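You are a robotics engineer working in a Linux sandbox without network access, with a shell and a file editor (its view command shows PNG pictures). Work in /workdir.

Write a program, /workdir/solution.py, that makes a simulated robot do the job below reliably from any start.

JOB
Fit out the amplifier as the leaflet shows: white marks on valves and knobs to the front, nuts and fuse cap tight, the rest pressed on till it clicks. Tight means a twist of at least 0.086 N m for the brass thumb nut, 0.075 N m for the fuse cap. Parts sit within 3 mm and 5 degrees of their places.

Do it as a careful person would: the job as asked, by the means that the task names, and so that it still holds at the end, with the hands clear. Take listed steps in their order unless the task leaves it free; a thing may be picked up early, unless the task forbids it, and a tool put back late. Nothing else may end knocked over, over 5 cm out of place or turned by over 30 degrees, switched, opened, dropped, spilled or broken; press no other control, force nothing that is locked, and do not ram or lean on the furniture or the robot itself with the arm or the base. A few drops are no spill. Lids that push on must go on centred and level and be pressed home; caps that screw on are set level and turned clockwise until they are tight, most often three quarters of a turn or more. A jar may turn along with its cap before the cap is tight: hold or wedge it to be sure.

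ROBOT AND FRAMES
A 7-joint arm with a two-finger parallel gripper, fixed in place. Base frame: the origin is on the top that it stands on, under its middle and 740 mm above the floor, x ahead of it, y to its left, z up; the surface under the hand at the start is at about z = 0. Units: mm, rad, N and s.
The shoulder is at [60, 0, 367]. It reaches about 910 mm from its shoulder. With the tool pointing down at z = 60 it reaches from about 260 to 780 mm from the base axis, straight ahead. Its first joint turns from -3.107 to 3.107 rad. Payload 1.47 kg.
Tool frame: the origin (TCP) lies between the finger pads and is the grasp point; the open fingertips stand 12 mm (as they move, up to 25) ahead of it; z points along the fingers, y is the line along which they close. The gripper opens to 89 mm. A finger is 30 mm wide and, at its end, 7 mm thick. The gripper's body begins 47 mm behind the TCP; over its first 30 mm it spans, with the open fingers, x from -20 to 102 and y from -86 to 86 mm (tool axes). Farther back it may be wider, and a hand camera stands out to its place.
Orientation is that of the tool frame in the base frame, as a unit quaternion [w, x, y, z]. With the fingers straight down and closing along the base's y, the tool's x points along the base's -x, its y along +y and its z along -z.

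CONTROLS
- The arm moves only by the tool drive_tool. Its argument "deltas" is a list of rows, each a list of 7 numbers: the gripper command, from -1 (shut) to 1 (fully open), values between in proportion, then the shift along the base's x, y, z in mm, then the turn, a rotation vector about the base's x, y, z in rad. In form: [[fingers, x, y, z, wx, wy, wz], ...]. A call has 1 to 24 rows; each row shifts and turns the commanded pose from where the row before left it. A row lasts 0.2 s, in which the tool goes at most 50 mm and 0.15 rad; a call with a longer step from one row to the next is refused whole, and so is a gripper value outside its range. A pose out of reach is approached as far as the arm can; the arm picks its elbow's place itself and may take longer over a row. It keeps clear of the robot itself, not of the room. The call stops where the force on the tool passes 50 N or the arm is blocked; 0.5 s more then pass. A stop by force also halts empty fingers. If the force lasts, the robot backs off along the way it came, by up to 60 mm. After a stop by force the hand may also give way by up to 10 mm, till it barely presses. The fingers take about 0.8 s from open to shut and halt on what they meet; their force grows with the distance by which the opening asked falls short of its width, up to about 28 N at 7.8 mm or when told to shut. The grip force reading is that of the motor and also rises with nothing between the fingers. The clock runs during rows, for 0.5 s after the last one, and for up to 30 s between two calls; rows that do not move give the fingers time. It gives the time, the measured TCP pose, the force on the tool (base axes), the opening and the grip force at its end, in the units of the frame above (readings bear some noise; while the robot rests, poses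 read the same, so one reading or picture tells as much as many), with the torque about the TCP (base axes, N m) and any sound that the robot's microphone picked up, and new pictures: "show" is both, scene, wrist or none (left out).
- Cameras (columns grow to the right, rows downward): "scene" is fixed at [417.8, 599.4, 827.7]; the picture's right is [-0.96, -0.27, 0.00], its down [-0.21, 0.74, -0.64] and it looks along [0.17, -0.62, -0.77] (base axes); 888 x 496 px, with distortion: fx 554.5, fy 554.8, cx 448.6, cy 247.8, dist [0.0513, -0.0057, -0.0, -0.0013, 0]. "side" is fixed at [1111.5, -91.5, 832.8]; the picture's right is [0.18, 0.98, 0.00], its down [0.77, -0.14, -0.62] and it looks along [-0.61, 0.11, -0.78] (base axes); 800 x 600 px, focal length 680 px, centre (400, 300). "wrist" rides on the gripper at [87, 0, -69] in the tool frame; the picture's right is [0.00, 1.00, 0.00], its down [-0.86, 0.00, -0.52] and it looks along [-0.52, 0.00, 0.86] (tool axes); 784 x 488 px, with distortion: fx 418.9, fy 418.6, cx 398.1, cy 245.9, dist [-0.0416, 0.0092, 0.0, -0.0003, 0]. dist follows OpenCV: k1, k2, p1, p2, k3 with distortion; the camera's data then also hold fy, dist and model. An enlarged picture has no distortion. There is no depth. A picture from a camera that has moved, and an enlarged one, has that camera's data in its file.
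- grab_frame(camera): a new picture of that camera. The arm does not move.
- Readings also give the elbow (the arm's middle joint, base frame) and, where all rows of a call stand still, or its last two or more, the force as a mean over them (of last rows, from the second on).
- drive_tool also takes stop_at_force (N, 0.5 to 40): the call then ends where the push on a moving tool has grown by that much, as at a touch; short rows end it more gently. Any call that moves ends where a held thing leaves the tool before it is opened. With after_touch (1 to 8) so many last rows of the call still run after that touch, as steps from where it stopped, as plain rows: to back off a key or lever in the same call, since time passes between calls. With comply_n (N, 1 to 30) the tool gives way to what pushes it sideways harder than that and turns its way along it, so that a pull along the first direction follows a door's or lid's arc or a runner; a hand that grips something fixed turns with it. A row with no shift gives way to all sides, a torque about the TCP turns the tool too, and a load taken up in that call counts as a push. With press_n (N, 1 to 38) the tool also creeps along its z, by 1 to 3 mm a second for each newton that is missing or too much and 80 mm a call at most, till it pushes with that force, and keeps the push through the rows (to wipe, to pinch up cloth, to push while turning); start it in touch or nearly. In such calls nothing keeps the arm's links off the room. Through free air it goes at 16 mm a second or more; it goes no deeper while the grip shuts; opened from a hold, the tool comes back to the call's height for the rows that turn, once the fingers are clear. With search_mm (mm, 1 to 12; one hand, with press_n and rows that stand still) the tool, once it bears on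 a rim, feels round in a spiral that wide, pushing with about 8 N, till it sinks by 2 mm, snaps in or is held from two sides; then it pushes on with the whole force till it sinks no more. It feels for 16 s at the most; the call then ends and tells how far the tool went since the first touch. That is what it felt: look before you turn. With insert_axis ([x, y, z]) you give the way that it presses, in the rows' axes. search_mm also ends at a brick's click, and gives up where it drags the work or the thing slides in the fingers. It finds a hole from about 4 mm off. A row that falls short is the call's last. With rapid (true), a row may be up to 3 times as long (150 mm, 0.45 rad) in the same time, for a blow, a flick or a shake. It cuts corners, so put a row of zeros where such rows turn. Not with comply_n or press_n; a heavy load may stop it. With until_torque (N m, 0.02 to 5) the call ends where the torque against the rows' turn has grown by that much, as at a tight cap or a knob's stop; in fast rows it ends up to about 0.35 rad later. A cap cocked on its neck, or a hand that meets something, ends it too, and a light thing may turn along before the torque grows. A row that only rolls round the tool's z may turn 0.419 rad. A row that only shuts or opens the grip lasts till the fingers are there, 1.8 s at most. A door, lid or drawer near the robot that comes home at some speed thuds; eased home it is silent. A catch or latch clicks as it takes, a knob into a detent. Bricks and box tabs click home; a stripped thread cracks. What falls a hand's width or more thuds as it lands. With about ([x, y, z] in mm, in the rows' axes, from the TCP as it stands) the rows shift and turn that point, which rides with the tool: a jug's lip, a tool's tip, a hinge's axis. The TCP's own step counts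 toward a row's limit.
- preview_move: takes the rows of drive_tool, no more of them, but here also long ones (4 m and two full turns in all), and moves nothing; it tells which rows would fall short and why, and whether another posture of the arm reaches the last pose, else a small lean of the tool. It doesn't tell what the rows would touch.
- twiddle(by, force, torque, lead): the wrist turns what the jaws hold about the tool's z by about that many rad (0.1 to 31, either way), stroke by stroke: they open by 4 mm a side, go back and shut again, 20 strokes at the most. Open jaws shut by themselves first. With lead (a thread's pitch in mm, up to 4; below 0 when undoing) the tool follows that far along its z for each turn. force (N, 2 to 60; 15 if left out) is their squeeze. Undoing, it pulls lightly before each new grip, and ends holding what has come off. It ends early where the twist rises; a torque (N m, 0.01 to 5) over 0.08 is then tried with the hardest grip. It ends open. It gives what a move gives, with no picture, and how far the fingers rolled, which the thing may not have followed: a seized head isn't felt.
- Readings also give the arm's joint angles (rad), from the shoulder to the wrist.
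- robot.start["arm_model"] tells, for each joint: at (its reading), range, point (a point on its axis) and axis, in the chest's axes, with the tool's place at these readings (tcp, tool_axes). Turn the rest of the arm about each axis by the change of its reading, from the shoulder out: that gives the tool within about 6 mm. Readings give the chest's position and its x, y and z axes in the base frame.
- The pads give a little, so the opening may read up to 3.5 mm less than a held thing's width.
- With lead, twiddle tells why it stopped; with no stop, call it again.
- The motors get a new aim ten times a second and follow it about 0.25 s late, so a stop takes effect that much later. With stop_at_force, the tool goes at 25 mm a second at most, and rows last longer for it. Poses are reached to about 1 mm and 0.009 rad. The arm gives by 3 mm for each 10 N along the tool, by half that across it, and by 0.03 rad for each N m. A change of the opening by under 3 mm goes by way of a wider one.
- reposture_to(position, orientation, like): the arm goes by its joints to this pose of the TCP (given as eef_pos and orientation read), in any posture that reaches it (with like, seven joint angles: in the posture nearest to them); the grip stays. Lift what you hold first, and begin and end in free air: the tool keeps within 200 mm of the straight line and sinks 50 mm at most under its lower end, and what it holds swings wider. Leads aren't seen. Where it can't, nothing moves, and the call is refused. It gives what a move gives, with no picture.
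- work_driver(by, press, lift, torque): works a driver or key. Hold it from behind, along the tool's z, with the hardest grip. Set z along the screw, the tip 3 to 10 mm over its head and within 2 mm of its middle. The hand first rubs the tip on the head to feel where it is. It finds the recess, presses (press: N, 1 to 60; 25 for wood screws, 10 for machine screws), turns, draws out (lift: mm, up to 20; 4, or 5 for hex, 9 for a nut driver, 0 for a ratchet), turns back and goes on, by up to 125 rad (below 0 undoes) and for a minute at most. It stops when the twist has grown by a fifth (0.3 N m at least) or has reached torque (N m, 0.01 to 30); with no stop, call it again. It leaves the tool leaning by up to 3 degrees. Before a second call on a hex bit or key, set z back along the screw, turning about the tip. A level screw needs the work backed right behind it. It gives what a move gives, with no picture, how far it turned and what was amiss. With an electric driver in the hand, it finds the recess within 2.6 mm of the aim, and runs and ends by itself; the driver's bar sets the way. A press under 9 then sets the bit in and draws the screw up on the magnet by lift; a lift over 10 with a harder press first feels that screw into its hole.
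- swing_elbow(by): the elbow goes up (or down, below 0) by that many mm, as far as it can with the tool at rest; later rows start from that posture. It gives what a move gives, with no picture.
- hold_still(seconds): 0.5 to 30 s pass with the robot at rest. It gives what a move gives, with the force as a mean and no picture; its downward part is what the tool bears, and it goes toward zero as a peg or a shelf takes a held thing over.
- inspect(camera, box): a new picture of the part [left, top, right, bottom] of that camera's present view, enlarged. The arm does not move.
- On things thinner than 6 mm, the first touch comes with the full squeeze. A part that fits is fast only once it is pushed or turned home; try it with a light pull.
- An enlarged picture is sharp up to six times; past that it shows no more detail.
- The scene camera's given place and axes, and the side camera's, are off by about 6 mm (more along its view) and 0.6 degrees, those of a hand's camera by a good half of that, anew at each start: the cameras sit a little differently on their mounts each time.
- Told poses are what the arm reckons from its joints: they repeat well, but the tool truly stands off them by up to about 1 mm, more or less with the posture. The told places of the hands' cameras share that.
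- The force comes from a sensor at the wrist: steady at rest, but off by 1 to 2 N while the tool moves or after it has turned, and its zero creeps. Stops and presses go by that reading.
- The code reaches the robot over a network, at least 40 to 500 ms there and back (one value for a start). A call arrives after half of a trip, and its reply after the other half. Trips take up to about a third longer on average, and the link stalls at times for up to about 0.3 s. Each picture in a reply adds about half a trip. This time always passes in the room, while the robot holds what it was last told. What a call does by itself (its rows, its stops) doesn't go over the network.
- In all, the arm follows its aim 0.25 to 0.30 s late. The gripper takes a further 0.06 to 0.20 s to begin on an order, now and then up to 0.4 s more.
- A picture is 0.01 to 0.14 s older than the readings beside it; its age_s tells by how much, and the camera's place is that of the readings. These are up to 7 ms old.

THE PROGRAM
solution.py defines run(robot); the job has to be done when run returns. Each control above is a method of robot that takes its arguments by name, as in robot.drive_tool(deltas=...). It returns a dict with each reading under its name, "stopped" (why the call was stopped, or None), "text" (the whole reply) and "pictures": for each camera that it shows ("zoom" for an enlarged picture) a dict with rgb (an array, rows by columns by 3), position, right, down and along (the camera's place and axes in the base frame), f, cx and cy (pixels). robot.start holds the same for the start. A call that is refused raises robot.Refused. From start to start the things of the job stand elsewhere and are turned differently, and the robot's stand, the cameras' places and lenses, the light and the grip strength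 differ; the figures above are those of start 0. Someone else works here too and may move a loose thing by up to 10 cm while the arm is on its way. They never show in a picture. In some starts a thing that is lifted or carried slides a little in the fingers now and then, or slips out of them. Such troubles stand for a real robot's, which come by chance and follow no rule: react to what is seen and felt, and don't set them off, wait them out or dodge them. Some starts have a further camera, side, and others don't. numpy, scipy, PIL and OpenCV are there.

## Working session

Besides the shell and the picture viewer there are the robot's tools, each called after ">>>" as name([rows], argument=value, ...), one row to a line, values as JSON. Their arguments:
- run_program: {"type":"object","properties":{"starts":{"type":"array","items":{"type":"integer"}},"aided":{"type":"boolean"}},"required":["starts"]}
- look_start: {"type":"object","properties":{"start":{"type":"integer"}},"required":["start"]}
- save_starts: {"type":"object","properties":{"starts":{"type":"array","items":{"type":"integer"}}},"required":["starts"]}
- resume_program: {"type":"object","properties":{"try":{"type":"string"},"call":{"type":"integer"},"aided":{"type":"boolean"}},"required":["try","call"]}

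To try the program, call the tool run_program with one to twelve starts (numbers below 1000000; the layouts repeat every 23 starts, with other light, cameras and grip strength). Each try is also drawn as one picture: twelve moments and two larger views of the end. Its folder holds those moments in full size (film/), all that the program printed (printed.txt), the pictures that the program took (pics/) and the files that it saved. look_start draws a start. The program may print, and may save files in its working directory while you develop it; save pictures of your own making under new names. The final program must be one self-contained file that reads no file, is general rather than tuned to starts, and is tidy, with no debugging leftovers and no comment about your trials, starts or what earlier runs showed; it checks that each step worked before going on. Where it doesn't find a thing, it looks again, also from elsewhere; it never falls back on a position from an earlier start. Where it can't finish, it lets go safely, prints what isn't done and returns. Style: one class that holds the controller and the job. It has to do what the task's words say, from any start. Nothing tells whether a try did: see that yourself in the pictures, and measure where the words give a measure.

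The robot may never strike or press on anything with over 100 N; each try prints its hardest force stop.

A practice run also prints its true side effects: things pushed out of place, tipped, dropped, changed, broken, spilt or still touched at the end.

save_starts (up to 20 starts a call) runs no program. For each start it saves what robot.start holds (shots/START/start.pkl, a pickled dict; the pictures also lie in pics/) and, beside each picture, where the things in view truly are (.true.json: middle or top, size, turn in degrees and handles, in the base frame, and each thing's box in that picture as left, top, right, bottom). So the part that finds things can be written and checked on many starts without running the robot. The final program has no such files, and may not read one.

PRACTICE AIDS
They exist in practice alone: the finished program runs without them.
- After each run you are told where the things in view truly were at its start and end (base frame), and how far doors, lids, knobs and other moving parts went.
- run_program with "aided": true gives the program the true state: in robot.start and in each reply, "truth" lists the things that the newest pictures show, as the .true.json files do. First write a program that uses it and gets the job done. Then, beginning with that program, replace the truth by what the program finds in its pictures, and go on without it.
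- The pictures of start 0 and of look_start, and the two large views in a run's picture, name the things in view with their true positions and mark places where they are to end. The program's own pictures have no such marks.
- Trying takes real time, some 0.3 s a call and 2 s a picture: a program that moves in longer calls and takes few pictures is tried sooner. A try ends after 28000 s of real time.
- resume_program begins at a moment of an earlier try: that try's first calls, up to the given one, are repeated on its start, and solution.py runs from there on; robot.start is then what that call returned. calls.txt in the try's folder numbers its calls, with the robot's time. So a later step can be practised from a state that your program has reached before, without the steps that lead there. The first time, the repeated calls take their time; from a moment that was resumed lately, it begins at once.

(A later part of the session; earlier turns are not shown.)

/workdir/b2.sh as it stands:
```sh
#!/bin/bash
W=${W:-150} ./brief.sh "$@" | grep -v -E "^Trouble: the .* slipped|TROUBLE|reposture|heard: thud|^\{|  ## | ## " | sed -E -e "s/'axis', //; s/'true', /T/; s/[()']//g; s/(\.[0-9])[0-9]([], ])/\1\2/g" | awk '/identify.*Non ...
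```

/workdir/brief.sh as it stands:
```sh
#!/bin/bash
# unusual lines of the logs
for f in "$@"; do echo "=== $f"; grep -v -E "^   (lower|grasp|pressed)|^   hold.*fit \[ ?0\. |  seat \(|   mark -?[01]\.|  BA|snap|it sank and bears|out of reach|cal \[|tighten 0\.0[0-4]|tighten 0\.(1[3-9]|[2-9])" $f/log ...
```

```bash
cd /workdir && W=170 ./b2.sh runs/033_start1006 runs/033_start1007 runs/033_start1008 | grep -v "seat match"
```

```text
=== runs/033_start1006
1006 {nut: 0.5, sv: 0.4, fc: 0.6}
[50 t65] survey 16 min 0.5 missing [] 
[50 t65] == transformer cover [ 0. 62. 0.]
 hold [-0.6 0.5 32.7] tilt [-89.9 -0.2 -0.1] op 70.0 slid 0.5 true-est [ 0.7 -0.0 -1.8] yaw 0.1
 hold [-0.5 -0.0 32.4] tilt [-89.9 0.0 -0.1] op 70.0 slid 0.6 true-est [ 0.5 -0.3 -1.4] yaw 0.5
 hold [-0.4 0.0 32.6] tilt [-90.0 0.0 -0.0] op 70.0 slid 0.2 true-est [ 0.9 0.1 -1.0] yaw -0.1
[75 t107] == brass thumb nut [-22. 62. 47.]
 hold [ 0.0 -0.1 29.3] tilt [-109.6 -0.2 0.1 ] op 17.2 slid 0.3 true-est [ 1.3 -0.1 -1.8] yaw 0.1
 DROP brass thumb nut at [-115.6 70.9 41.4]
[209 t282] survey 14 min 0.5 missing [brass thumb nut] 
 hold [-0.5 0.0 27.5] tilt [-90.0 -0.4 -0.3] op 18.0 slid 0.8 true-est [ 1.1 -0.1 -1.5] yaw 0.2
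 hold [-0.5 -0.1 27.3] tilt [-90.0 -0.4 -0.3] op 18.0 slid 0.3 true-est [ 0.4 0.8 -1.1] yaw -0.1
 hold [-0.5 -0.2 27.5 ] tilt [-90.0 -0.6 -0.3] op 18.0 slid 0.2 true-est [ 0.4 0.1 -0.5 ] yaw -0.0
Trouble: no brass thumb nut was found.
[441 t602] survey 13 min 0.5 missing [brass thumb nut] 
GIVEN UP brass thumb nut
[444 t605] == capacitor [-90. 62. 0.]
 hold [ 4.2 0.5 40.8] tilt [-80. 7.3 -0.0] op 29.6 slid 0.6 true-est [ 1.3 -0.2 -1.7] yaw 0.1
 hold [ 4.4 -0.1 40.4] tilt [-79.9 8.0 -0.0] op 29.6 slid 0.8 true-est [ 0.4 -0.2 -2.0] yaw 0.1
 hold [ 4.8 0.4 40.7] tilt [-79.9 8.2 -0.1 ] op 29.6 slid 0.7 true-est [ 1.3 -0.7 -2.2] yaw 0.2
[472 t636] == capacitor [90. 62. 0.]
 hold [-8.5 -0.1 39.7] tilt [ 40.0 -13.9 -0.2 ] op 30.0 slid 0.7 true-est [-0.3 1.1 -1.0] yaw 0.1
 hold [-8.3 -0.0 39.5] tilt [ 40. -14.0 -0.2] op 30.0 slid 0.4 true-est [-0.0 -0.2 -0.3] yaw 0.3
 hold [-8.0 -0.1 39.7] tilt [ 39.9 -13.9 -0.2] op 30.0 slid 0.4 true-est [ 0.4 0.1 -1.0] yaw 0.1
 hold [-8.3 0.2 40.0] tilt [ 40.0 -14.2 -0.2] op 30.0 slid 0.6 true-est [ 0.3 -0.2 -1.1] yaw 0.1
[501 t672] == small valve [-31. 0. 0.]
 hold [ 0.2 -0.0 63.6] tilt [-72.7 0.0 0.3] op 27.2 slid 0.1 true-est [ 1.1 0.6 -1.3] yaw 0.1
 DROP small valve at [-84.4 -0.5 37.3]
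[543 t736] identify sv [-196.8 -75.2 -36. ] 775 [-182.5, -84.5, -33.3], [ 0.8, -0.5, -0.0], 0.5 T[-182.5 , -85.8, -33.6 ], 92
[543 t736] survey 11 min 0.5 missing [] sv-217,-62 0.57
[543 t736] shift sv [-182.5 -84.5 -33.3] yaw 102 lean 0 -> 1 to [300.4 -79.5 -34. ] lying True drop 0 cost 555 off [-69.9 0. 19.5]
 hold [-69.4 0. 20.4] tilt [ 85.6 -89.4 175.9] op 28.4 slid 0.0 true-est [0.4 0.7 0.2] yaw 179.9
 hold [-69.4 0. 20.4] tilt [ 85.6 -89.4 175.9] op 28.4 slid 0.0 true-est [-0.2 0.2 0.3] yaw -179.9
 hold [-69.4 0. 20.4] tilt [ 85.6 -89.4 175.9] op 28.4 slid 0.0 true-est [0.2 0.4 0.2 ] yaw -179.9
[574 t820] identify sv [322.5 -92.8 -36. ] 1229 [ 335.8, -100.0, -32.5], [ 0.8, -0.4, -0.0], 0.5 T[ 336.5, -100.3 , -33.6 ], 92
[574 t820] shift sv [ 335.8 -100.0 -32.5] yaw -75 lean 0 -> -2 to [356.4 -64.4 -34. ] lying True drop 0 cost 507 off [48.5 -0. 10.9]
Trouble: the fingers did not close on the small valve.
[614 t910] identify sv [322.7 -93.4 -36. ] 1253 [ 336.0, -100.8, -32.2], [ 0.8, -0.4, -0.0], 0.5 T[ 337.2, -101. , -33.6 ], 92
[614 t910] survey 11 min 0.5 missing [] 
[614 t910] shift sv [ 336.0 -100.8 -32.2] yaw 106 lean 0 -> 3 to [335.9 -59. -34. ] lying True drop 0 cost 508 off [-51.4 -0. 10.4]
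 hold [-51.9 0. 10.7] tilt [ 100.8 -87.4 -169.1] op 28.0 slid 0.0 true-est [1.2 0.4 1.3] yaw 179.2
 hold [-51.9 0. 10.7] tilt [ 100.8 -87.4 -169.1] op 28.0 slid 0.0 true-est [1.6 0.3 0.9] yaw 179.6
 hold [-51.9 0. 10.7] tilt [ 100.8 -87.4 -169.1] op 28.0 slid 0.0 true-est [ 1.2 -0.4 1.0] yaw 179.1
[652 t998] identify sv [335.7 -85.5 -36. ] 1123 [ 335.3, -102.2, -33.3], [-0. , -1. , -0.0], 0.5 T[ 335.8, -102.4, -33.6 ], 92
[652 t998] shift sv [ 335.3 -102.2 -33.3] yaw 45 lean 38 -> 53 to [-189.8 -2.0 -50. ] lying False drop 0 cost 66 off [-30.6 -0. 45.5]
 hold [-30.4 0. 45.9] tilt [-90.0 -52.7 -0.1] op 30.0 slid 0.0 true-est [ 0.0 -0.3 -0.2] yaw -179.8
 hold [-30.6 -0.1 45.8] tilt [-90.0 -52.9 -0.1] op 30.0 slid 0.3 true-est [-0.6 0.0 -0.3] yaw -178.6
 hold [-30.9 -0.3 45.4] tilt [-90.0 -53.5 -0.1] op 30.0 slid 0.5 true-est [ 0.3 0.9 -0.6] yaw -179.1
 hold [ 6.9 0.2 62.9] tilt [-73.1 6.8 -0.1] op 27.2 slid 0.4 true-est [ 0.6 0.3 -1.3] yaw -0.4
 hold [ 7.5 0.0 63.0] tilt [-72.8 7.3 -0.1] op 27.2 slid 0.6 true-est [ 0.2 0.0 -1.6] yaw 0.2
 hold [ 7.4 0.1 63.0] tilt [-72.9 7.1 -0.1] op 27.2 slid 0.2 true-est [-0.0 0.5 -1.0] yaw 0.1
[734 t1133] == small valve [31. 0. 0.]
 hold [-0.1 0.0 62.7] tilt [-98.7 0.1 -0.0] op 28.0 slid 0.2 true-est [ 0.3 0.0 -1.1] yaw -0.3
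 hold [-0.0 0.1 62.8] tilt [-98.4 0.1 -0.0] op 28.0 slid 0.1 true-est [ 0.2 0.0 -1.2] yaw 0.5
 hold [-0.3 0.0 62.5] tilt [-98.5 -0.0 -0.0] op 28.0 slid 0.4 true-est [ 0.4 0.2 -1.9] yaw -0.1
[772 t1178] == large valve [-90. 0. 0.]
 hold [-0.0 0.5 72.1] tilt [-141.1 -0.0 -0.1] op 31.6 slid 0.7 true-est [ 0.3 -0.4 -1.6] yaw 0.3
 hold [-0.4 0.8 71.8] tilt [-140.6 -0.2 -0.2 ] op 31.6 slid 0.5 true-est [-0.0 -0.2 -1.4] yaw 0.5
 hold [-0.3 0.8 71.8] tilt [-140.8 -0.2 -0.1] op 31.2 slid 0.1 true-est [ 0.0 -0.2 -1.1] yaw 0.8
[802 t1215] == large valve [90. 0. 0.]
 hold [-0.2 0.3 71.0] tilt [-39.1 -0.0 -0.0] op 32.0 slid 0.7 true-est [ 0.4 0.0 -1.0] yaw 0.3
 hold [-0.1 0.4 71.0] tilt [-39.1 0.0 -0.1] op 32.0 slid 0.1 true-est [ 0.6 0.4 -1.1] yaw 1.0
 hold [-0.1 0.1 70.9] tilt [-39.3 0.0 -0.0] op 32.0 slid 0.4 true-est [ 0.2 0.4 -1.3] yaw 0.7
[826 t1245] == valve guard [-90. 0. 0.]
 hold [-9.3 -0.0 76.7] tilt [-149.7 -7.1 -0.1 ] op 44.0 slid 0.5 true-est [ 0.4 -1.0 -0.9] yaw 0.1
 hold [-9.2 -0.0 76.8] tilt [-149.7 -7.2 -0.1] op 44.0 slid 0.2 true-est [-0.1 -0.9 -1.3] yaw 0.2
 hold [-9.6 0.0 76.2] tilt [-149.7 -7.3 -0.2 ] op 44.0 slid 0.8 true-est [-0.0 -0.0 -0.6] yaw 0.1
[855 t1281] == valve guard [90. 0. 0.]
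 hold [ 0.4 0.2 77.2] tilt [-90.1 0.1 -0.2] op 44.8 slid 0.7 true-est [-0.0 -0.0 -0.3] yaw -0.0
 hold [ 0.8 0.4 76.8] tilt [-90.1 0.3 -0.1] op 44.8 slid 0.6 true-est [-0.0 0.2 -0.2] yaw 0.4
 hold [ 0.7 0.2 76.6] tilt [-90.1 0.2 -0.2] op 44.8 slid 0.3 true-est [-0.3 -0.3 -0.3] yaw -0.0
[876 t1310] == fuse [-96. -54. 0.]
 hold [-0.3 0.0 45.9] tilt [-90.2 -0.6 -0.0] op 6.0 slid 0.4 true-est [ 0.4 -0.5 -1.0] yaw 0.1
 hold [-3.7 0.5 45.5 ] tilt [-90.2 -7.3 -0.0] op 6.0 slid 3.5 true-est [ 1.8 -1.4 -0.9] yaw 0.1
 hold [-3.9 0.5 45.6] tilt [-90.2 -7.8 -0.0] op 6.0 slid 0.3 true-est [ 2.4 -0.2 -0.2] yaw 0.2
 hold [-3.9 0.6 45.5] tilt [-90.2 -7.5 -0.0] op 6.0 slid 0.2 true-est [ 1.9 -1.0 -0.9] yaw 0.1
 # 900 t 1342.6 the tool went since the first touch: [-1.5, 0.6, -19.1]
[903 t1345] == fuse cap [-96. -54. 12.]
 hold [-0.1 0.2 31.5] tilt [-90.2 0.0 -0.0] op 22.0 slid 0.3 true-est [ 0.8 0.3 -1.6] yaw 0.1
 DROP fuse cap at [-117.4 -60.4 86.4]
[936 t1392] identify fc [-209.5 -87.1 -40. ] 537 [-207.9, -86.7, -38.7], [ 0.9, 0.1, -0.0], 0.6 T[-207.2, -88.0, -37.6 ], 90
[936 t1392] survey 4 min 0.6 missing [] fc-220,-89 0.60
[936 t1392] shift fc [-207.9 -86.7 -38.7] yaw 146 lean 0 -> 1 to [324.4 -47.1 -39. ] lying True drop 0 cost 555 off [ 7.0 -0. 17.0]
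 hold [ 7.2 0. 16.5] tilt [ 91.1 -89.2 -179.0] op 21.2 slid 0.0 true-est [ 0.8 0.8 -2.2] yaw 0.5
 hold [ 7.2 0. 16.5] tilt [ 91.1 -89.2 -179.0] op 21.2 slid 0.0 true-est [ 1.0 0.6 -1.7] yaw 0.1
 hold [ 7.2 0. 16.5] tilt [ 91.1 -89.2 -179.0] op 21.2 slid 0.0 true-est [ 0.8 0.9 -1.9] yaw 0.0
[969 t1467] identify fc [336.3 -45.1 -40. ] 694 [336.9, -43.8, -38.6], [ 0.9, 0.2, -0.0], 0.6 T[337.1, -44.4, -37.6 ], 90
[969 t1467] shift fc [336.9 -43.8 -38.6] yaw 149 lean 0 -> 1 to [325.5 -38.0 -39. ] lying True drop 0 cost 521 off [-7.8 -0. 16.8 ]
 hold [-7.7 0. 16.4] tilt [ 89.4 -88.8 179.6] op 21.6 slid 0.0 true-est [ 0.3 0.5 -0.8] yaw -0.2
 hold [-7.7 0. 16.4] tilt [ 89.4 -88.8 179.6] op 21.6 slid 0.0 true-est [ 0.6 0.2 -1.0] yaw -0.1
 hold [-7.7 0. 16.4] tilt [ 89.4 -88.8 179.6] op 21.6 slid 0.0 true-est [ 0.0 -0.1 -1.4] yaw -0.2
[1001 t1546] identify fc [333.3 -49.6 -40. ] 717 [332.5, -49.0, -38.3], [ 0.8, -0.5 , -0.0], 0.4 T[333.6, -49.3, -37.6 ], 90
[1001 t1546] shift fc [332.5 -49.0 -38.3] yaw 105 lean 22 -> 70 to [ 336. -100. -50.] lying False drop 0 cost 122 off [-16.6 -0. 29.0]
 hold [-16.6 0. 29.2] tilt [-90.5 -69.0 -0.1] op 21.6 slid 0.0 true-est [ 0.8 0.5 -0.8] yaw -1.0
 hold [-16.8 0.0 29.1] tilt [-90.5 -69.2 -0.1] op 21.6 slid 0.3 true-est [ 0.7 -0.4 -1.3] yaw 20.6
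 hold [-17.2 -0.0 29.1] tilt [-90.4 -68.5 -0.0] op 21.6 slid 0.4 true-est [ 1.2 0.3 -0.3] yaw 20.4
 hold [-0.1 0.2 31.9] tilt [59.5 0.3 -0.0] op 21.6 slid 0.6 true-est [ 0.5 -0.3 -1.7] yaw 19.5
 hold [-0.2 -0.0 31.9] tilt [59.5 0.0 -0.0] op 21.6 slid 0.3 true-est [ 0.0 -0.4 -1.2] yaw 19.2
 hold [-0.3 0.2 31.4] tilt [59.5 0.1 -0.0] op 21.6 slid 0.6 true-est [ 0.6 0.3 -1.1] yaw 19.2
[1177 t1746] == lamp lens [-52. -54. 0.]
 hold [ 6.3 -0.0 30.4] tilt [10.5 14.4 -0.3] op 16.8 slid 0.8 true-est [-0.4 0.8 -1.1 ] yaw -1.9
 hold [ 6.6 0.1 30.8] tilt [10.5 14.4 -0.4] op 16.8 slid 0.5 true-est [ 0.2 -0.6 -1.0] yaw -1.9
 hold [ 6.4 0.0 30.6] tilt [10.5 14.4 -0.4] op 16.8 slid 0.3 true-est [ 0.1 -0.4 -1.3] yaw -1.9
[1201 t1773] == large knob [ 0. -54. 3.]
 hold [ 0.2 0.0 28.1] tilt [-88.8 -0.1 -0.2 ] op 36.0 slid 0.2 true-est [ 1.2 0.3 -1.5] yaw 0.3
 hold [ 0.3 -0.1 28.0] tilt [-88.9 -0.0 -0.2] op 36.0 slid 0.2 true-est [ 0.8 -0.1 -0.9] yaw 0.2
 hold [ 0.3 0.2 27.6] tilt [-88.8 0.0 -0.2] op 36.0 slid 0.6 true-est [ 0.5 -0.2 -0.9] yaw 0.2
[1229 t1802] == small knob [ 70. -54. 3.]
 hold [ 2.7 -0.0 29.6] tilt [-98.3 7.1 0.1] op 21.6 slid 0.5 true-est [-0.3 -0.6 -0.8 ] yaw -0.5
 hold [ 2.6 0.1 29.3] tilt [-98.2 6.9 0.1 ] op 21.6 slid 0.3 true-est [-0.2 -0.4 -0.3] yaw -0.9
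 hold [ 2.6 0.2 29.5] tilt [-96.2 6.7 0.0] op 21.6 slid 0.2 true-est [ 0.1 -0.4 -0.8] yaw 1.2
real 2260 wall 107 fitted 16
=== runs/033_start1007
1007 {cap: 0.3, fu: 0.5, lk: 0.4}
[53 t75] survey 16 min 0.5 missing [] 
[53 t75] == transformer cover [ 0. 62. 0.]
 hold [ 0.1 -0.0 32.9] tilt [-90.0 0.2 -0.0] op 70.0 slid 0.1 true-est [ 0.7 -0.0 -0.9] yaw 0.1
 hold [ 0.3 0.1 33.0] tilt [-89.9 0.7 -0.1] op 70.0 slid 0.3 true-est [ 0.6 0.2 -1.3 ] yaw -0.1
 hold [ 0.2 -0.1 33.0] tilt [-89.9 0.4 -0.1] op 70.0 slid 0.3 true-est [ 0.3 0.6 -0.6] yaw -0.1
[78 t118] == brass thumb nut [-22. 62. 47.]
 hold [-0.1 -0.2 28.8] tilt [-110.0 -0.4 0.2] op 17.2 slid 0.5 true-est [ 0.4 -0.0 0.0] yaw -1.0
 hold [-0.2 -0.0 28.7] tilt [-110.0 -0.5 0.1] op 17.2 slid 0.2 true-est [ 0.0 0.1 -0.0] yaw -1.0
 hold [-0.2 -0.3 28.6] tilt [-110.0 -0.7 0.1] op 17.2 slid 0.3 true-est [-0.1 0.6 -0.8] yaw -1.0
 hold [-0.3 -0.0 29.0] tilt [-90.0 -0.7 -0.1] op 18.0 slid 0.2 true-est [ 0.7 0.4 -0.8] yaw -0.0
 hold [-0.2 -0.2 29.1] tilt [-90.0 -1.1 -0.1] op 18.0 slid 0.2 true-est [ 0.6 0.2 -0.7] yaw 0.1
 hold [-0.3 -0.4 29.0] tilt [-90.0 -1.2 -0.1] op 18.0 slid 0.1 true-est [ 0.3 -0.0 -1.0] yaw -0.4
[301 t434] == capacitor [-90. 62. 0.]
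 hold [ 4.6 -0.5 40.8 ] tilt [-79.9 7.2 0.2] op 29.6 slid 0.6 true-est [-0.0 0.5 -0.1] yaw 0.1
 DROP capacitor at [55.0 74.8 84.3]
  (1 misses)
[361 t511] identify cap [155.3 177.4 -6. ] 1082 [176.0, 186.4, -43.2], [-0.7, -0.6, 0.1], 0.6 T[176.8, 185.6, -46.4], 90
[361 t511] survey 13 min 0.6 missing [] cap195,201 0.67
Trouble: there is no room to take the capacitor.
  (2 misses)
[411 t582] identify cap [170.5 168.6 -14. ] 1119 [180.0, 187.4, -21.6], [-0.6, -0.4, 0.5], 0.6 T[176.8, 185.6, -46.4], 90
[411 t582] survey 13 min 0.6 missing [] cap196,199 0.67
Trouble: there is no room to take the capacitor.
  (2 misses)
[459 t651] identify cap [170.7 168.5 -14. ] 1107 [178.7, 186.7, -22.2 ], [-0.7, -0.6, 0.1], 0.6 T[176.8, 185.6, -46.4], 90
[459 t651] survey 13 min 0.6 missing [] cap197,202 0.68
Trouble: there is no room to take the capacitor.
GIVEN UP capacitor
[462 t660] == capacitor [90. 62. 0.]
 hold [-8.4 0.0 40.0] tilt [ 39.8 -13.8 -0.2] op 30.0 slid 0.4 true-est [-0.4 -0.1 -0.1] yaw -0.0
 hold [-8.5 -0.0 40.0] tilt [ 39.8 -13.9 -0.3] op 30.0 slid 0.1 true-est [ 0.4 -0.2 -0.4] yaw -0.1
 hold [-8.3 -0.4 39.9] tilt [ 39.8 -13.7 -0.4] op 30.0 slid 0.5 true-est [ 0.1 0.4 -0.0] yaw 0.1
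 hold [-8.3 0.0 39.7] tilt [ 39.8 -13.7 -0.4 ] op 30.0 slid 0.5 true-est [-0.3 0.1 -0.0] yaw 0.1
[500 t708] == small valve [-31. 0. 0.]
 hold [-0.3 -0.1 62.1] tilt [-72.9 -0.2 0.1] op 27.2 slid 0.3 true-est [ 0.1 -0.0 -0.6] yaw -0.1
 hold [-0.3 0.0 62.0] tilt [-72.9 -0.1 0.0] op 27.2 slid 0.2 true-est [ 0.1 -0.1 -0.3] yaw -0.2
 hold [-0.4 -0.4 61.9] tilt [-73.2 -0.1 0.0] op 27.2 slid 0.5 true-est [0.4 0.3 0.1 ] yaw -0.5
 hold [-0.1 0.0 61.9 ] tilt [-72.9 -0.0 -0.0] op 27.2 slid 0.6 true-est [-0.0 0.2 -0. ] yaw 0.3
[537 t752] == small valve [31. 0. 0.]
 hold [ 0.1 0.1 61.8] tilt [-98.3 -0.0 -0.0] op 28.1 slid 0.4 true-est [-0.4 0.1 -0.3] yaw -0.1
 hold [-0.2 -0.5 61.7] tilt [-98.7 -0.4 0. ] op 28.1 slid 0.8 true-est [-0.2 0.0 0.5] yaw 0.0
 hold [-0.1 -0.1 61.7] tilt [-98.2 -0.2 -0.0] op 28.1 slid 0.4 true-est [ 0.3 0.3 -0.7] yaw 0.5
[570 t796] == large valve [-90. 0. 0.]
 hold [ 0.1 0.8 71.2] tilt [-141.4 0.3 -0.1] op 31.6 slid 1.0 true-est [ 0.9 -0.2 -1.9] yaw -0.2
 hold [-0. 0.4 71.2] tilt [-141.3 0.0 -0.1] op 31.6 slid 0.4 true-est [ 1.1 -0. -1.0] yaw 0.3
 hold [-0.2 0.4 71. ] tilt [-141.6 -0.0 -0.2] op 31.2 slid 0.4 true-est [ 0.4 -0.2 -1.1] yaw -0.4
[599 t832] == large valve [90. 0. 0.]
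 hold [ 0.2 -0.0 71.5] tilt [-38.9 -0.4 0.0] op 32.0 slid 0.4 true-est [ 0.0 0.1 -0.4] yaw 0.2
 hold [ 0.3 0.2 71.7] tilt [-39.0 -0.4 -0.0] op 32.0 slid 0.3 true-est [ 0.1 0.4 -1.2 ] yaw -0.0
 hold [ 0.1 0.1 71.6] tilt [-38.8 -0.5 -0.0] op 32.0 slid 0.2 true-est [ 0.3 -0.1 -0.6 ] yaw 0.5
[628 t867] == valve guard [-90. 0. 0.]
 hold [-8.6 0.4 77.2] tilt [-150. -6.9 -0.2] op 44.0 slid 0.6 true-est [ 0.2 -0.4 0.1] yaw -0.0
 hold [-8.8 0.5 76.7] tilt [-150. -6.9 -0.3 ] op 44.0 slid 0.5 true-est [ 0.4 -0.2 -0.4 ] yaw 0.8
 hold [-8.7 0.5 76.6] tilt [-150.0 -6.9 -0.3] op 44.0 slid 0.1 true-est [-0.1 -0.5 -0.2] yaw 0.8
[648 t897] == valve guard [90. 0. 0.]
 hold [-0.4 0.7 76.3] tilt [-89.9 -0.2 -0.4] op 44.8 slid 1.1 true-est [-0.1 0.0 0.1] yaw -0.1
 hold [-0.4 0.3 76.6] tilt [-89.9 -0.1 -0.4] op 44.8 slid 0.5 true-est [-0.4 -0.5 -0.3] yaw 0.1
 hold [-0.1 0.4 76.6] tilt [-89.9 -0.1 -0.4] op 44.8 slid 0.3 true-est [-0.4 -0.1 -0.5] yaw -0.1
[676 t934] == fuse [-96. -54. 0.]
 hold [ 0.3 -0.0 46.3] tilt [-90.0 0.0 -0.1] op 6.0 slid 0.2 true-est [ 1.2 0.7 -1.1] yaw -0.0
 DROP fuse at [-114.7 -65.2 72.6]
[697 t960] survey 5 min 0.6 missing [] fu-190,-107 0.66
Trouble: the fuse is no longer where it was.
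  (8 misses)
[808 t1173] survey 5 min 0.6 missing [] 
Trouble: the fuse is no longer where it was.
  (3 misses)
[856 t1277] identify fu [-130. -82.6 -48. ] 74 [-134.1, -76.4, -33.2], [0.0, 0. , 1. ], 0.4 T[-133.6, -76.6, -33.4], 0
[856 t1277] survey 5 min 0.4 missing [] fu-134,-77 0.43
[856 t1277] shift fu [-134.1 -76.4 -33.2] yaw 148 lean 8 -> 8 to [-190.1 -106.5 -50. ] lying False drop 0 cost 93 off [10.5 -0. 42.3]
 hold [11.8 -0.0 39.6] tilt [147.9 -7.9 -0.1] op 6.0 slid 0.5 true-est [-0.5 0.2 0.0] yaw 136.0
 hold [12.0 -0.0 39.2] tilt [147.9 -7.3 -0.1] op 6.0 slid 0.4 true-est [-0.2 -0. 0.1] yaw 136.1
 hold [11.8 -0.1 39.3] tilt [147.9 -7.7 -0.1] op 6.0 slid 0.2 true-est [ 0.3 -0.4 -0.2] yaw 135.9
 hold [-0.7 -0.1 46.2] tilt [132.9 -0.2 0.0] op 6.0 slid 0.6 true-est [ 0.4 -0.1 -0.5] yaw 136.3
 hold [-0.7 -0.2 46.1] tilt [132.9 -0.2 0.0] op 6.0 slid 0.1 true-est [ 0.5 0.5 -0.2] yaw 136.8
 hold [-0.8 0.0 46.2] tilt [132.9 -0.3 0.0] op 6.0 slid 0.3 true-est [-0.2 0.2 0.2] yaw 136.9
[902 t1361] == fuse cap [-96. -54. 12.]
 hold [-0.1 0.0 30.8 ] tilt [-90.2 -0.0 0.1] op 22.0 slid 0.1 true-est [ 0.2 0.4 -0.5] yaw -0.0
 hold [-0.3 -0.3 30.5 ] tilt [-90.2 0.0 0.1] op 22.0 slid 0.5 true-est [0.6 0.4 0.1 ] yaw -0.0
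 hold [-0.2 -0.1 30.5] tilt [-90.2 0.0 0.1] op 22.0 slid 0.3 true-est [ 0.6 -0.2 -0.6] yaw -0.0
[1033 t1506] tighten 0.102
[1042 t1514] == lamp lens [-52. -54. 0.]
 hold [ 6.9 -0.1 31.0] tilt [-0.0 14.1 0.1] op 16.8 slid 0.4 true-est [-0.3 0.8 -1.0] yaw -0.0
 hold [ 6.7 -0.3 30.8] tilt [-0.0 14.0 0.1] op 16.8 slid 0.4 true-est [ 0.2 -0.2 0.1 ] yaw -0.2
 hold [ 6.7 -0.1 30.6 ] tilt [-0.0 14.1 0.1] op 16.8 slid 0.3 true-est [ 0.0 -0.2 -0.2] yaw -0.2
[1068 t1546] == large knob [ -0. -54. 3.]
 hold [ 0.1 -0.1 27.9] tilt [-89.3 0.1 -0.0] op 36.0 slid 0.2 true-est [0.6 0.5 0.0] yaw -0.1
 DROP large knob at [ 74.7 -73.5 36.7]
[1123 t1623] identify lk [ 62.0 -124.6 -32. ] 424 [ 67.4, -120.8 , -38.6], [ 0., -0., 1.], 0.6 T[ 67.8, -121.2, -39.4], 180
[1123 t1623] survey 2 min 0.6 missing [] lk67,-121 0.69
[1123 t1623] shift lk [ 67.4 -120.8 -38.6] yaw 42 lean 7 -> -7 to [335.9 -43.9 -49.9] lying False drop 0 cost 33 off [ 4.6 0.0 28.7 ]
 hold [ 5.5 -0.2 29.4] tilt [42.0 8.2 -0.1 ] op 36.0 slid 0.9 true-est [-0.4 0.0 0.9] yaw 162.0
 hold [ 5.4 0.2 29.1] tilt [42.0 8.5 -0.1 ] op 36.0 slid 0.5 true-est [-0.5 -0.1 0.7] yaw 162.1
 hold [ 5.3 -0.3 29.2] tilt [42.0 8.5 -0.1] op 36.0 slid 0.6 true-est [0.2 0.2 0.5] yaw 161.9
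[1141 t1663] shift lk [336.0 -43.6 -39.9] yaw -105 lean 68 -> -23 to [327.3 -38.9 -32.0] lying True drop 0 cost 545 off [-4.3 -0. 16.3]
 hold [-4.6 0. 16.4] tilt [ 63.7 67.7 179.2] op 34.8 slid 0.0 true-est [ 1. 0.4 -0.5] yaw 162.1
 hold [-4.6 0. 16.4] tilt [ 63.7 67.7 179.2] op 34.8 slid 0.0 true-est [ 1.0 0.2 -0.1] yaw 179.7
 hold [-4.6 0. 16.4] tilt [ 63.7 67.7 179.2] op 34.8 slid 0.0 true-est [ 1.1 -0.1 0.3] yaw 179.5
[1185 t1743] identify lk [333.5 -48.5 -32. ] 646 [335.1, -42.7, -31.9], [ 0.8, -0.5, 0.0], 0.5 T[335.1, -43.5, -32.4], 90
[1185 t1743] shift lk [335.1 -42.7 -31.9] yaw 105 lean 22 -> 67 to [336. -44. -50.] lying False drop 0 cost 90 off [-18. 0. 25.3]
 hold [-18.2 0. 25.0] tilt [-90.2 -67.2 -0.2] op 34.8 slid 0.0 true-est [ 0.7 0.1 -0.2] yaw 0.3
 hold [-18.5 -0.1 25.0] tilt [-90.2 -67.9 -0.2] op 34.8 slid 0.3 true-est [ 0.0 -0.2 0.2] yaw 44.8
 hold [-18.8 0.1 24.9] tilt [-90.2 -67.8 -0.2] op 34.8 slid 0.4 true-est [ 0.3 -0.2 0.1] yaw 45.0
 hold [-0.3 0.0 27.9] tilt [-89.4 0.0 -0.0] op 36.0 slid 0.2 true-est [-0.2 -0.7 0.1] yaw 0.2
 hold [-0.4 -0.0 27.5] tilt [-89.5 -0.0 -0.0] op 36.0 slid 0.4 true-est [ 0.4 0.4 -0.4] yaw 0.3
 hold [-0.3 0.0 28.0] tilt [-89.5 0.1 -0.1] op 36.0 slid 0.6 true-est [-0.3 -0.2 -0.5] yaw -0.2
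[1237 t1820] == small knob [ 70. -54. 3.]
 hold [ 3.2 -0.3 29.4] tilt [-99.7 7.1 -0.0] op 21.6 slid 0.4 true-est [ 0.8 -0.2 -0.9] yaw -0.9
 hold [ 3.2 -0.2 29.5] tilt [-99.7 6.8 -0.0] op 21.6 slid 0.1 true-est [ 1.0 -0.1 -0.7] yaw -1.1
 hold [ 3.1 -0.3 29.2 ] tilt [-98.6 7.0 -0.0] op 21.6 slid 0.4 true-est [ 0.6 0.7 -0.5] yaw -0.0
 hold [ 3.0 -0.1 29.0] tilt [-98.7 7.2 -0.1] op 21.6 slid 0.3 true-est [ 0.1 0.2 -0.3 ] yaw -0.1
real 2213 wall 84 fitted 16
=== runs/033_start1008
1008 {cov: 0.4, lv: 0.6, le: 0.5}
[52 t74] survey 16 min 0.5 missing [] 
[52 t74] == transformer cover [-0. 62. 0.]
 hold [ 0.3 0.0 32.7] tilt [-90.0 0.0 0.0] op 70.1 slid 0.2 true-est [-0.9 0.2 0.5] yaw -0.2
 DROP transformer cover at [-74.6 69.0 79.9 ]
[85 t143] identify cov [-110.0 76.7 26. ] 2799 [-117.2, 77.3, 28.9], [-0.1, 0.1, 0.9], 0.6 T[-117.8, 77.9, 29.1], 10
[85 t143] survey 16 min 0.5 missing [] cov-114,75 0.64
[85 t143] shift cov [-117.2 77.3 28.9] yaw 136 lean 0 -> -7 to [334.7 -97.8 -47.1 ] lying False drop 0 cost 38 off [ 5.4 1.2 33.2]
 hold [ 5.3 0.0 34. ] tilt [-179.9 7.5 -6.3 ] op 54.1 slid 0.1 true-est [-2.2 2.7 -2.4] yaw 179.5
 hold [ 5.1 0.0 33.8] tilt [179.9 7.0 -6.2] op 54.1 slid 0.2 true-est [-2.3 2.9 -2. ] yaw 179.3
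 hold [ 5.0 0.1 34. ] tilt [180. 6.6 -6.2] op 54.1 slid 0.2 true-est [-2.0 2.9 -1.8] yaw 179.2
Trouble: the transformer cover is no longer where it was.
[142 t271] identify cov [ 333.3 -110.0 -24. ] 3397 [335.3, -97.6, -26.1], [0. , 0.0, 1. ], 0.6 T[334.6, -97.6, -25.8], 0
[142 t271] survey 16 min 0.6 missing [] cov335,-98 0.69
[142 t271] shift cov [335.3 -97.6 -26.1] yaw 165 lean 0 -> 0 to [335.9 -99.8 -49.8] lying False drop 0 cost 36 off [-1.0 0.0 33.9]
 hold [-0.9 0.0 33.5 ] tilt [-179.9 -0.1 -0.3] op 54.1 slid 0.5 true-est [-0.6 0.3 0.3 ] yaw -0.1
 hold [-0.8 0.0 34.3] tilt [179.9 0.3 -0.3] op 54.1 slid 0.9 true-est [-0.5 0.2 -0.5] yaw -0.3
 hold [-0.8 0.1 34.6] tilt [179.9 -0.1 -0.3 ] op 54.1 slid 0.3 true-est [ 0.8 0.8 -0.1] yaw 0.3
 hold [-0.2 0.3 36.4 ] tilt [ 0. -0.0 0.6] op 54.1 slid 0.3 true-est [-1.1 -0.3 0.1 ] yaw 0.5
 hold [-0.1 0.0 36.8] tilt [0.0 0.3 0.6] op 54.1 slid 0.5 true-est [ 0.0 0.5 -0.1] yaw 0.1
 hold [-0.2 -0.3 36.6 ] tilt [0.0 0.1 0.5] op 54.1 slid 0.5 true-est [ 0.4 0.9 -0.4] yaw 0.0
[191 t378] == brass thumb nut [-22. 62. 47.]
 hold [-0.5 0.0 28.7 ] tilt [-109.9 -1.0 0.1] op 17.3 slid 0.3 true-est [-0.6 0.3 -0.6 ] yaw -0.0
 hold [-0.4 0.4 28.9] tilt [-109.9 -1.4 0.1] op 17.3 slid 0.5 true-est [ 0.4 -0.6 -1.3] yaw -0.9
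 hold [-0.4 0.1 28.8] tilt [-109.9 -1.6 0.1] op 17.3 slid 0.4 true-est [ 0.4 -0.8 -0.8] yaw -0.8
[324 t551] tighten 0.125
Trouble: the brass thumb nut is no longer where it was.
[336 t565] survey 14 min 0.6 missing [] nut-285,44 0.83
 hold [ 0.5 0.1 28.2] tilt [-90. -0.3 0.0] op 17.3 slid 0.6 true-est [-1.1 0.0 0.1] yaw 15.0
 hold [ 0.6 0.0 28.9] tilt [-90. -0.7 0.0] op 17.3 slid 0.7 true-est [-0.4 -0.6 -1.0] yaw 15.2
 hold [ 0.6 0.3 28.7] tilt [-90. -0.8 0.0] op 17.3 slid 0.3 true-est [-0.2 -0.0 -0.4] yaw 15.8
[516 t793] == capacitor [-90. 62. 0.]
 hold [ 4.6 -0.1 40.7] tilt [-80.1 7.4 0.2] op 29.4 slid 0.6 true-est [-0.5 -0.0 -0.1] yaw -0.0
 hold [ 4.4 -0.1 40.5] tilt [-80.1 7.5 0.2] op 29.4 slid 0.3 true-est [-1.1 0.6 -0.0] yaw -0.0
 hold [ 4.3 0.0 40.5] tilt [-80.1 7.6 0.3] op 29.4 slid 0.3 true-est [-0.7 0.1 0.4] yaw -0.1
 hold [ 3.3 0.0 40.3 ] tilt [-80.1 5.9 0.2] op 29.4 slid 1.1 true-est [-1.0 -0.1 -0.1] yaw -0.1
[544 t828] == capacitor [90. 62. 0.]
 hold [-7.7 0.2 40.3] tilt [ 39.8 -13.9 0.0] op 29.4 slid 0.3 true-est [-0.4 -0.2 -0.4] yaw -0.0
 hold [-7.8 -0.1 40.0] tilt [ 39.9 -13.9 0.1 ] op 29.4 slid 0.5 true-est [-1.1 -0.1 -0.1] yaw -0.1
 hold [-7.8 0.0 40.1] tilt [ 39.9 -13.9 0.1] op 29.4 slid 0.2 true-est [-0.9 -0.4 -0.1] yaw 0.2
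 hold [-8.5 -0.5 40.2] tilt [ 39.9 -15.1 0.1] op 29.4 slid 0.9 true-est [-0.9 0.7 -0.6] yaw 0.1
[577 t868] == small valve [-31. -0. 0.]
 hold [-0.3 0.2 62.0] tilt [-72.9 -0.4 0.0] op 27.2 slid 0.5 true-est [-0.5 -0.2 -0.4] yaw -0.4
 hold [-0.4 -0.0 61.9] tilt [-73.0 -0.4 0.1] op 27.2 slid 0.3 true-est [-0.6 0.1 -0.4] yaw -0.1
 hold [ 0.2 -0.1 62.1] tilt [-73.0 0.2 0.2] op 27.2 slid 0.8 true-est [-0.5 -0.0 -0.3] yaw -0.0
[611 t909] == small valve [31. 0. 0.]
 hold [-0.2 -0.0 62.8] tilt [-99.1 -0.2 -0.0] op 28.2 slid 0.6 true-est [-0.4 -0.0 -0.3] yaw -0.4
 hold [-0.2 -0.0 62.8] tilt [-98.9 -0.2 -0.0] op 28.2 slid 0.1 true-est [-1.1 0. -0.1] yaw -0.2
 hold [ 0.1 0.2 62.8] tilt [-98.9 0.0 -0.0] op 28.2 slid 0.5 true-est [-0.8 0.5 0.2] yaw -0.1
[644 t954] == large valve [-90. 0. 0.]
 hold [ 0.5 0.4 71.7] tilt [-141.2 0.2 -0.0] op 31.7 slid 0.9 true-est [ 0.4 0.5 -0.0] yaw -1.0
 DROP large valve at [-114.3 -0.3 38.3 ]
[685 t1015] identify lv [-163.0 40.4 -34. ] 1546 [-164.0, 53.3, -28.4], [ 0.1, 0.9, -0.0], 0.4 T[-164.5, 53.9, -31.8], 95
[685 t1015] survey 9 min 0.4 missing [] lv-171,2 0.47
[685 t1015] shift lv [-164.0 53.3 -28.4] yaw -143 lean 0 -> 5 to [-223.4 132.2 -33. ] lying True drop 0 cost 582 off [-38.9 0. 11.0]
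 hold [-39.1 0. 11.5] tilt [ 91.9 -85.2 -178.3] op 31.4 slid 0.0 true-est [ 1.3 -0.3 3.5] yaw -170.8
 hold [-39.1 0. 11.5] tilt [ 91.9 -85.2 -178.3] op 31.4 slid 0.0 true-est [ 0.0 -0.1 3.6] yaw 179.0
 hold [-39.1 0. 11.5] tilt [ 91.9 -85.2 -178.3] op 31.4 slid 0.0 true-est [-0.6 -0.1 3.4] yaw 179.0
[722 t1106] identify lv [-208.4 95.2 -34. ] 1420 [-205.7, 83.2, -33.1], [ 0.2, -0.9, 0.0], 0.5 T[-205.5 , 83.6, -33.8], 89
[722 t1106] shift lv [-205.7 83.2 -33.1] yaw 61 lean 30 -> 60 to [-261.9 -2.0 -50. ] lying False drop 0 cost 59 off [-41.7 0. 44.2]
 hold [-41.9 0. 44.4] tilt [-90.3 -59.9 0.0] op 32.3 slid 0.0 true-est [-0.1 -0.1 0.5] yaw 177.5
 hold [-42.3 0.5 44.3] tilt [-90.6 -59.5 -0.2] op 32.3 slid 0.7 true-est [-0.6 0.3 1.7] yaw 104.6
 hold [-42.3 1.0 44.3] tilt [-91.1 -59.6 -0.8] op 32.3 slid 0.5 true-est [-0.8 -0.0 1.1] yaw 104.5
 hold [ 0.1 0.3 72.1] tilt [-140.8 0.2 -0. ] op 31.7 slid 0.5 true-est [-0.0 0.6 -0.4] yaw -0.7
 hold [-0.3 0.3 71.8] tilt [-140.7 -0.1 0.0] op 32.0 slid 0.6 true-est [-0.1 0.1 -0.7] yaw -0.9
 hold [ 0.1 0.4 72. ] tilt [-141.0 0.1 -0.0] op 31.7 slid 0.6 true-est [ 0.5 0.6 -0.7 ] yaw -1.1
[780 t1222] == large valve [90. -0. 0.]
 hold [-0.1 0.6 71.9] tilt [-38.7 -0.2 -0.1] op 32.0 slid 0.6 true-est [-0.3 0.0 -0.4] yaw 0.4
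 hold [-0.4 0.7 71.7] tilt [-38.6 -0.5 -0.1] op 32.0 slid 0.4 true-est [-1.3 -0.2 -0.1] yaw 1.0
 hold [-0.5 0.5 71.8] tilt [-39.3 -0.5 -0.1] op 32.0 slid 0.3 true-est [-1.3 -0.2 -0.4 ] yaw 0.3
[806 t1256] == valve guard [-90. 0. 0.]
 hold [-8.2 0.0 75.9] tilt [-149.9 -7.0 0.1 ] op 44.2 slid 1.5 true-est [-0.7 0.4 0.3] yaw -0.0
 hold [-7.8 0.3 76.1] tilt [-149.9 -7.0 0.0] op 44.2 slid 0.5 true-est [-1.2 -0.1 -0.4] yaw -0.0
 hold [-7.8 0.2 76.2] tilt [-150. -7.0 0.0] op 44.2 slid 0.2 true-est [-1.5 -0.1 -0.0] yaw -0.0
[829 t1290] == valve guard [90. -0. 0.]
 hold [-1.5 -0.4 78.7] tilt [-90.3 -0.6 0.2] op 44.8 slid 1.1 true-est [-0.2 0.2 -0.2] yaw -0.0
 hold [-1.3 -0.4 78.8] tilt [-90.3 -0.6 0.2 ] op 44.8 slid 0.2 true-est [-1.4 0.3 -0.1] yaw 0.0
 hold [-1.5 -0.6 78.6] tilt [-90.3 -0.6 0.2 ] op 44.8 slid 0.3 true-est [-1.6 0.6 0.4] yaw 0.0
[859 t1331] == fuse [-96. -54. 0.]
 hold [-0.4 0.2 46.1] tilt [-90. -0.3 -0.0] op 6.1 slid 0.4 true-est [-1.4 -0.1 0.3] yaw -0.0
 hold [-0.2 0.3 46.1] tilt [-90. 0.1 -0.0] op 6.1 slid 0.3 true-est [-1.0 -0.5 -0.0] yaw -0.0
 hold [-0.2 0.5 46.1] tilt [-90. 0.1 -0.0] op 6.1 slid 0.2 true-est [-0.7 -0.2 -0.5] yaw -0.0
[882 t1360] == fuse cap [-96. -54. 12.]
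 hold [-0.3 0.3 31.5] tilt [-90. -0.2 -0.2 ] op 22.1 slid 0.6 true-est [-0.5 -0.3 -0.2] yaw -0.0
 hold [-0.2 -0.1 31.4] tilt [-90.0 -0.2 -0.2] op 22.1 slid 0.5 true-est [-0.2 -0.2 -0.3] yaw -0.1
 hold [-0.1 -0.0 31.1] tilt [-90. -0.2 -0.2] op 22.1 slid 0.3 true-est [-0.3 -0.1 -0.2] yaw -0.1
[1029 t1515] tighten 0.065
[1040 t1526] == lamp lens [-52. -54. 0.]
 hold [ 5.4 0.1 29.3] tilt [10.1 14.7 0.2] op 16.6 slid 1.1 true-est [ 1.0 -1.4 -0.7] yaw -1.0
 DROP lamp lens at [-156.2 -74.6 25.3]
[1062 t1555] survey 3 min 0.6 missing [] le-217,-70 0.72
Trouble: the lamp lens is no longer where it was.
[1088 t1598] identify le [-217.9 -70.5 -42. ] 256 [-218.6, -69.3, -40.7], [-0.6 , -0.8 , 0.0], 0.6 T[-219.0, -68.3, -40.8], 90
[1088 t1598] survey 3 min 0.6 missing [] le-214,-63 0.62
[1088 t1598] shift le [-218.6 -69.3 -40.7] yaw 8 lean 0 -> -0 to [336. -36.5 -41.5] lying True drop 0 cost 569 off [ 1.9 0. 19.9]
 hold [ 2.5 0. 20.1] tilt [ 57.7 -89.8 148. ] op 16.3 slid 0.0 true-est [-0.4 1. -1.8] yaw 179.9
 hold [ 2.5 0. 20.1] tilt [ 57.7 -89.8 148. ] op 16.3 slid 0.0 true-est [-0.0 0.7 -1.5] yaw 179.2
 hold [ 2.5 0. 20.1] tilt [ 57.7 -89.8 148. ] op 16.3 slid 0.0 true-est [-0.2 0.3 -1.7] yaw 179.1
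[1122 t1665] identify le [338.6 -46.0 -42. ] 177 [336.0, -43.4, -39.4], [-0.0, -0.0, 1. ], 0.6 T[336.0, -43.8, -41.8], 90
[1122 t1665] shift le [336.0 -43.4 -39.4] yaw 151 lean 8 -> 6 to [336.1 -44.1 -49.7] lying False drop 0 cost 55 off [-8.3 -0.1 28.1]
 hold [-8.0 -0.0 28.5] tilt [150.5 -5.3 1.8] op 15.4 slid 0.1 true-est [ 3.7 -0.4 2.5] yaw -30.1
 hold [-8.0 0.1 28.6 ] tilt [150.5 -5.3 1.8] op 15.4 slid 0.2 true-est [ 5.1 -0.2 2.1] yaw -29.4
 hold [-8.0 -0.1 28.6] tilt [150.5 -5.2 1.8] op 15.4 slid 0.3 true-est [3.9 1.2 2.8] yaw -29.5
Trouble: the fingers did not close on the lamp lens.
[1161 t1728] survey 3 min 0.6 missing [] 
Trouble: the fingers did not close on the lamp lens.
GIVEN UP lamp lens
[1173 t1744] == large knob [ -0. -54. 3.]
 hold [ 0.1 -0.0 28.3] tilt [-89.4 -0.1 -0.0] op 35.8 slid 0.4 true-est [-1.3 0.1 -0.1] yaw 0.0
 hold [ 0.1 -0.1 28.3] tilt [-89.5 -0.1 -0.0] op 35.8 slid 0.1 true-est [-0.9 0.7 -0.1] yaw -0.3
 hold [ 0.2 -0.1 28.6] tilt [-89.6 -0.0 -0.1 ] op 35.8 slid 0.2 true-est [-1.2 0.9 -0.1] yaw -0.3
[1196 t1769] == small knob [ 70. -54. 3.]
 hold [ 3.1 0.1 29.4] tilt [-99.0 6.2 -0.0] op 21.8 slid 0.1 true-est [ 0.8 0.6 -1.1] yaw -0.4
 hold [ 3.1 -0.0 29.3] tilt [-98.5 6.2 -0.0] op 21.8 slid 0.2 true-est [-0.4 0.8 -0.0] yaw 0.5
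 hold [ 3.3 -0.2 29.6] tilt [-98.6 6.1 0.0] op 21.8 slid 0.4 true-est [ 0.1 0.2 -1.4 ] yaw -0.2
 hold [ 3.1 0.1 29.4] tilt [-98.7 6.2 0.0] op 21.8 slid 0.5 true-est [-0.3 0.9 -0.5] yaw 0.0
 mark 3.8 139.0
 # 1228 t 1807.5 heard: pop
 hold [ 3.0 0.2 27.8] tilt [-102.6 6.3 -0.3] op 21.1 slid 0.3 true-est [-1.0 0.5 -0.4] yaw 0.1
real 2620 wall 37 fitted 16
```

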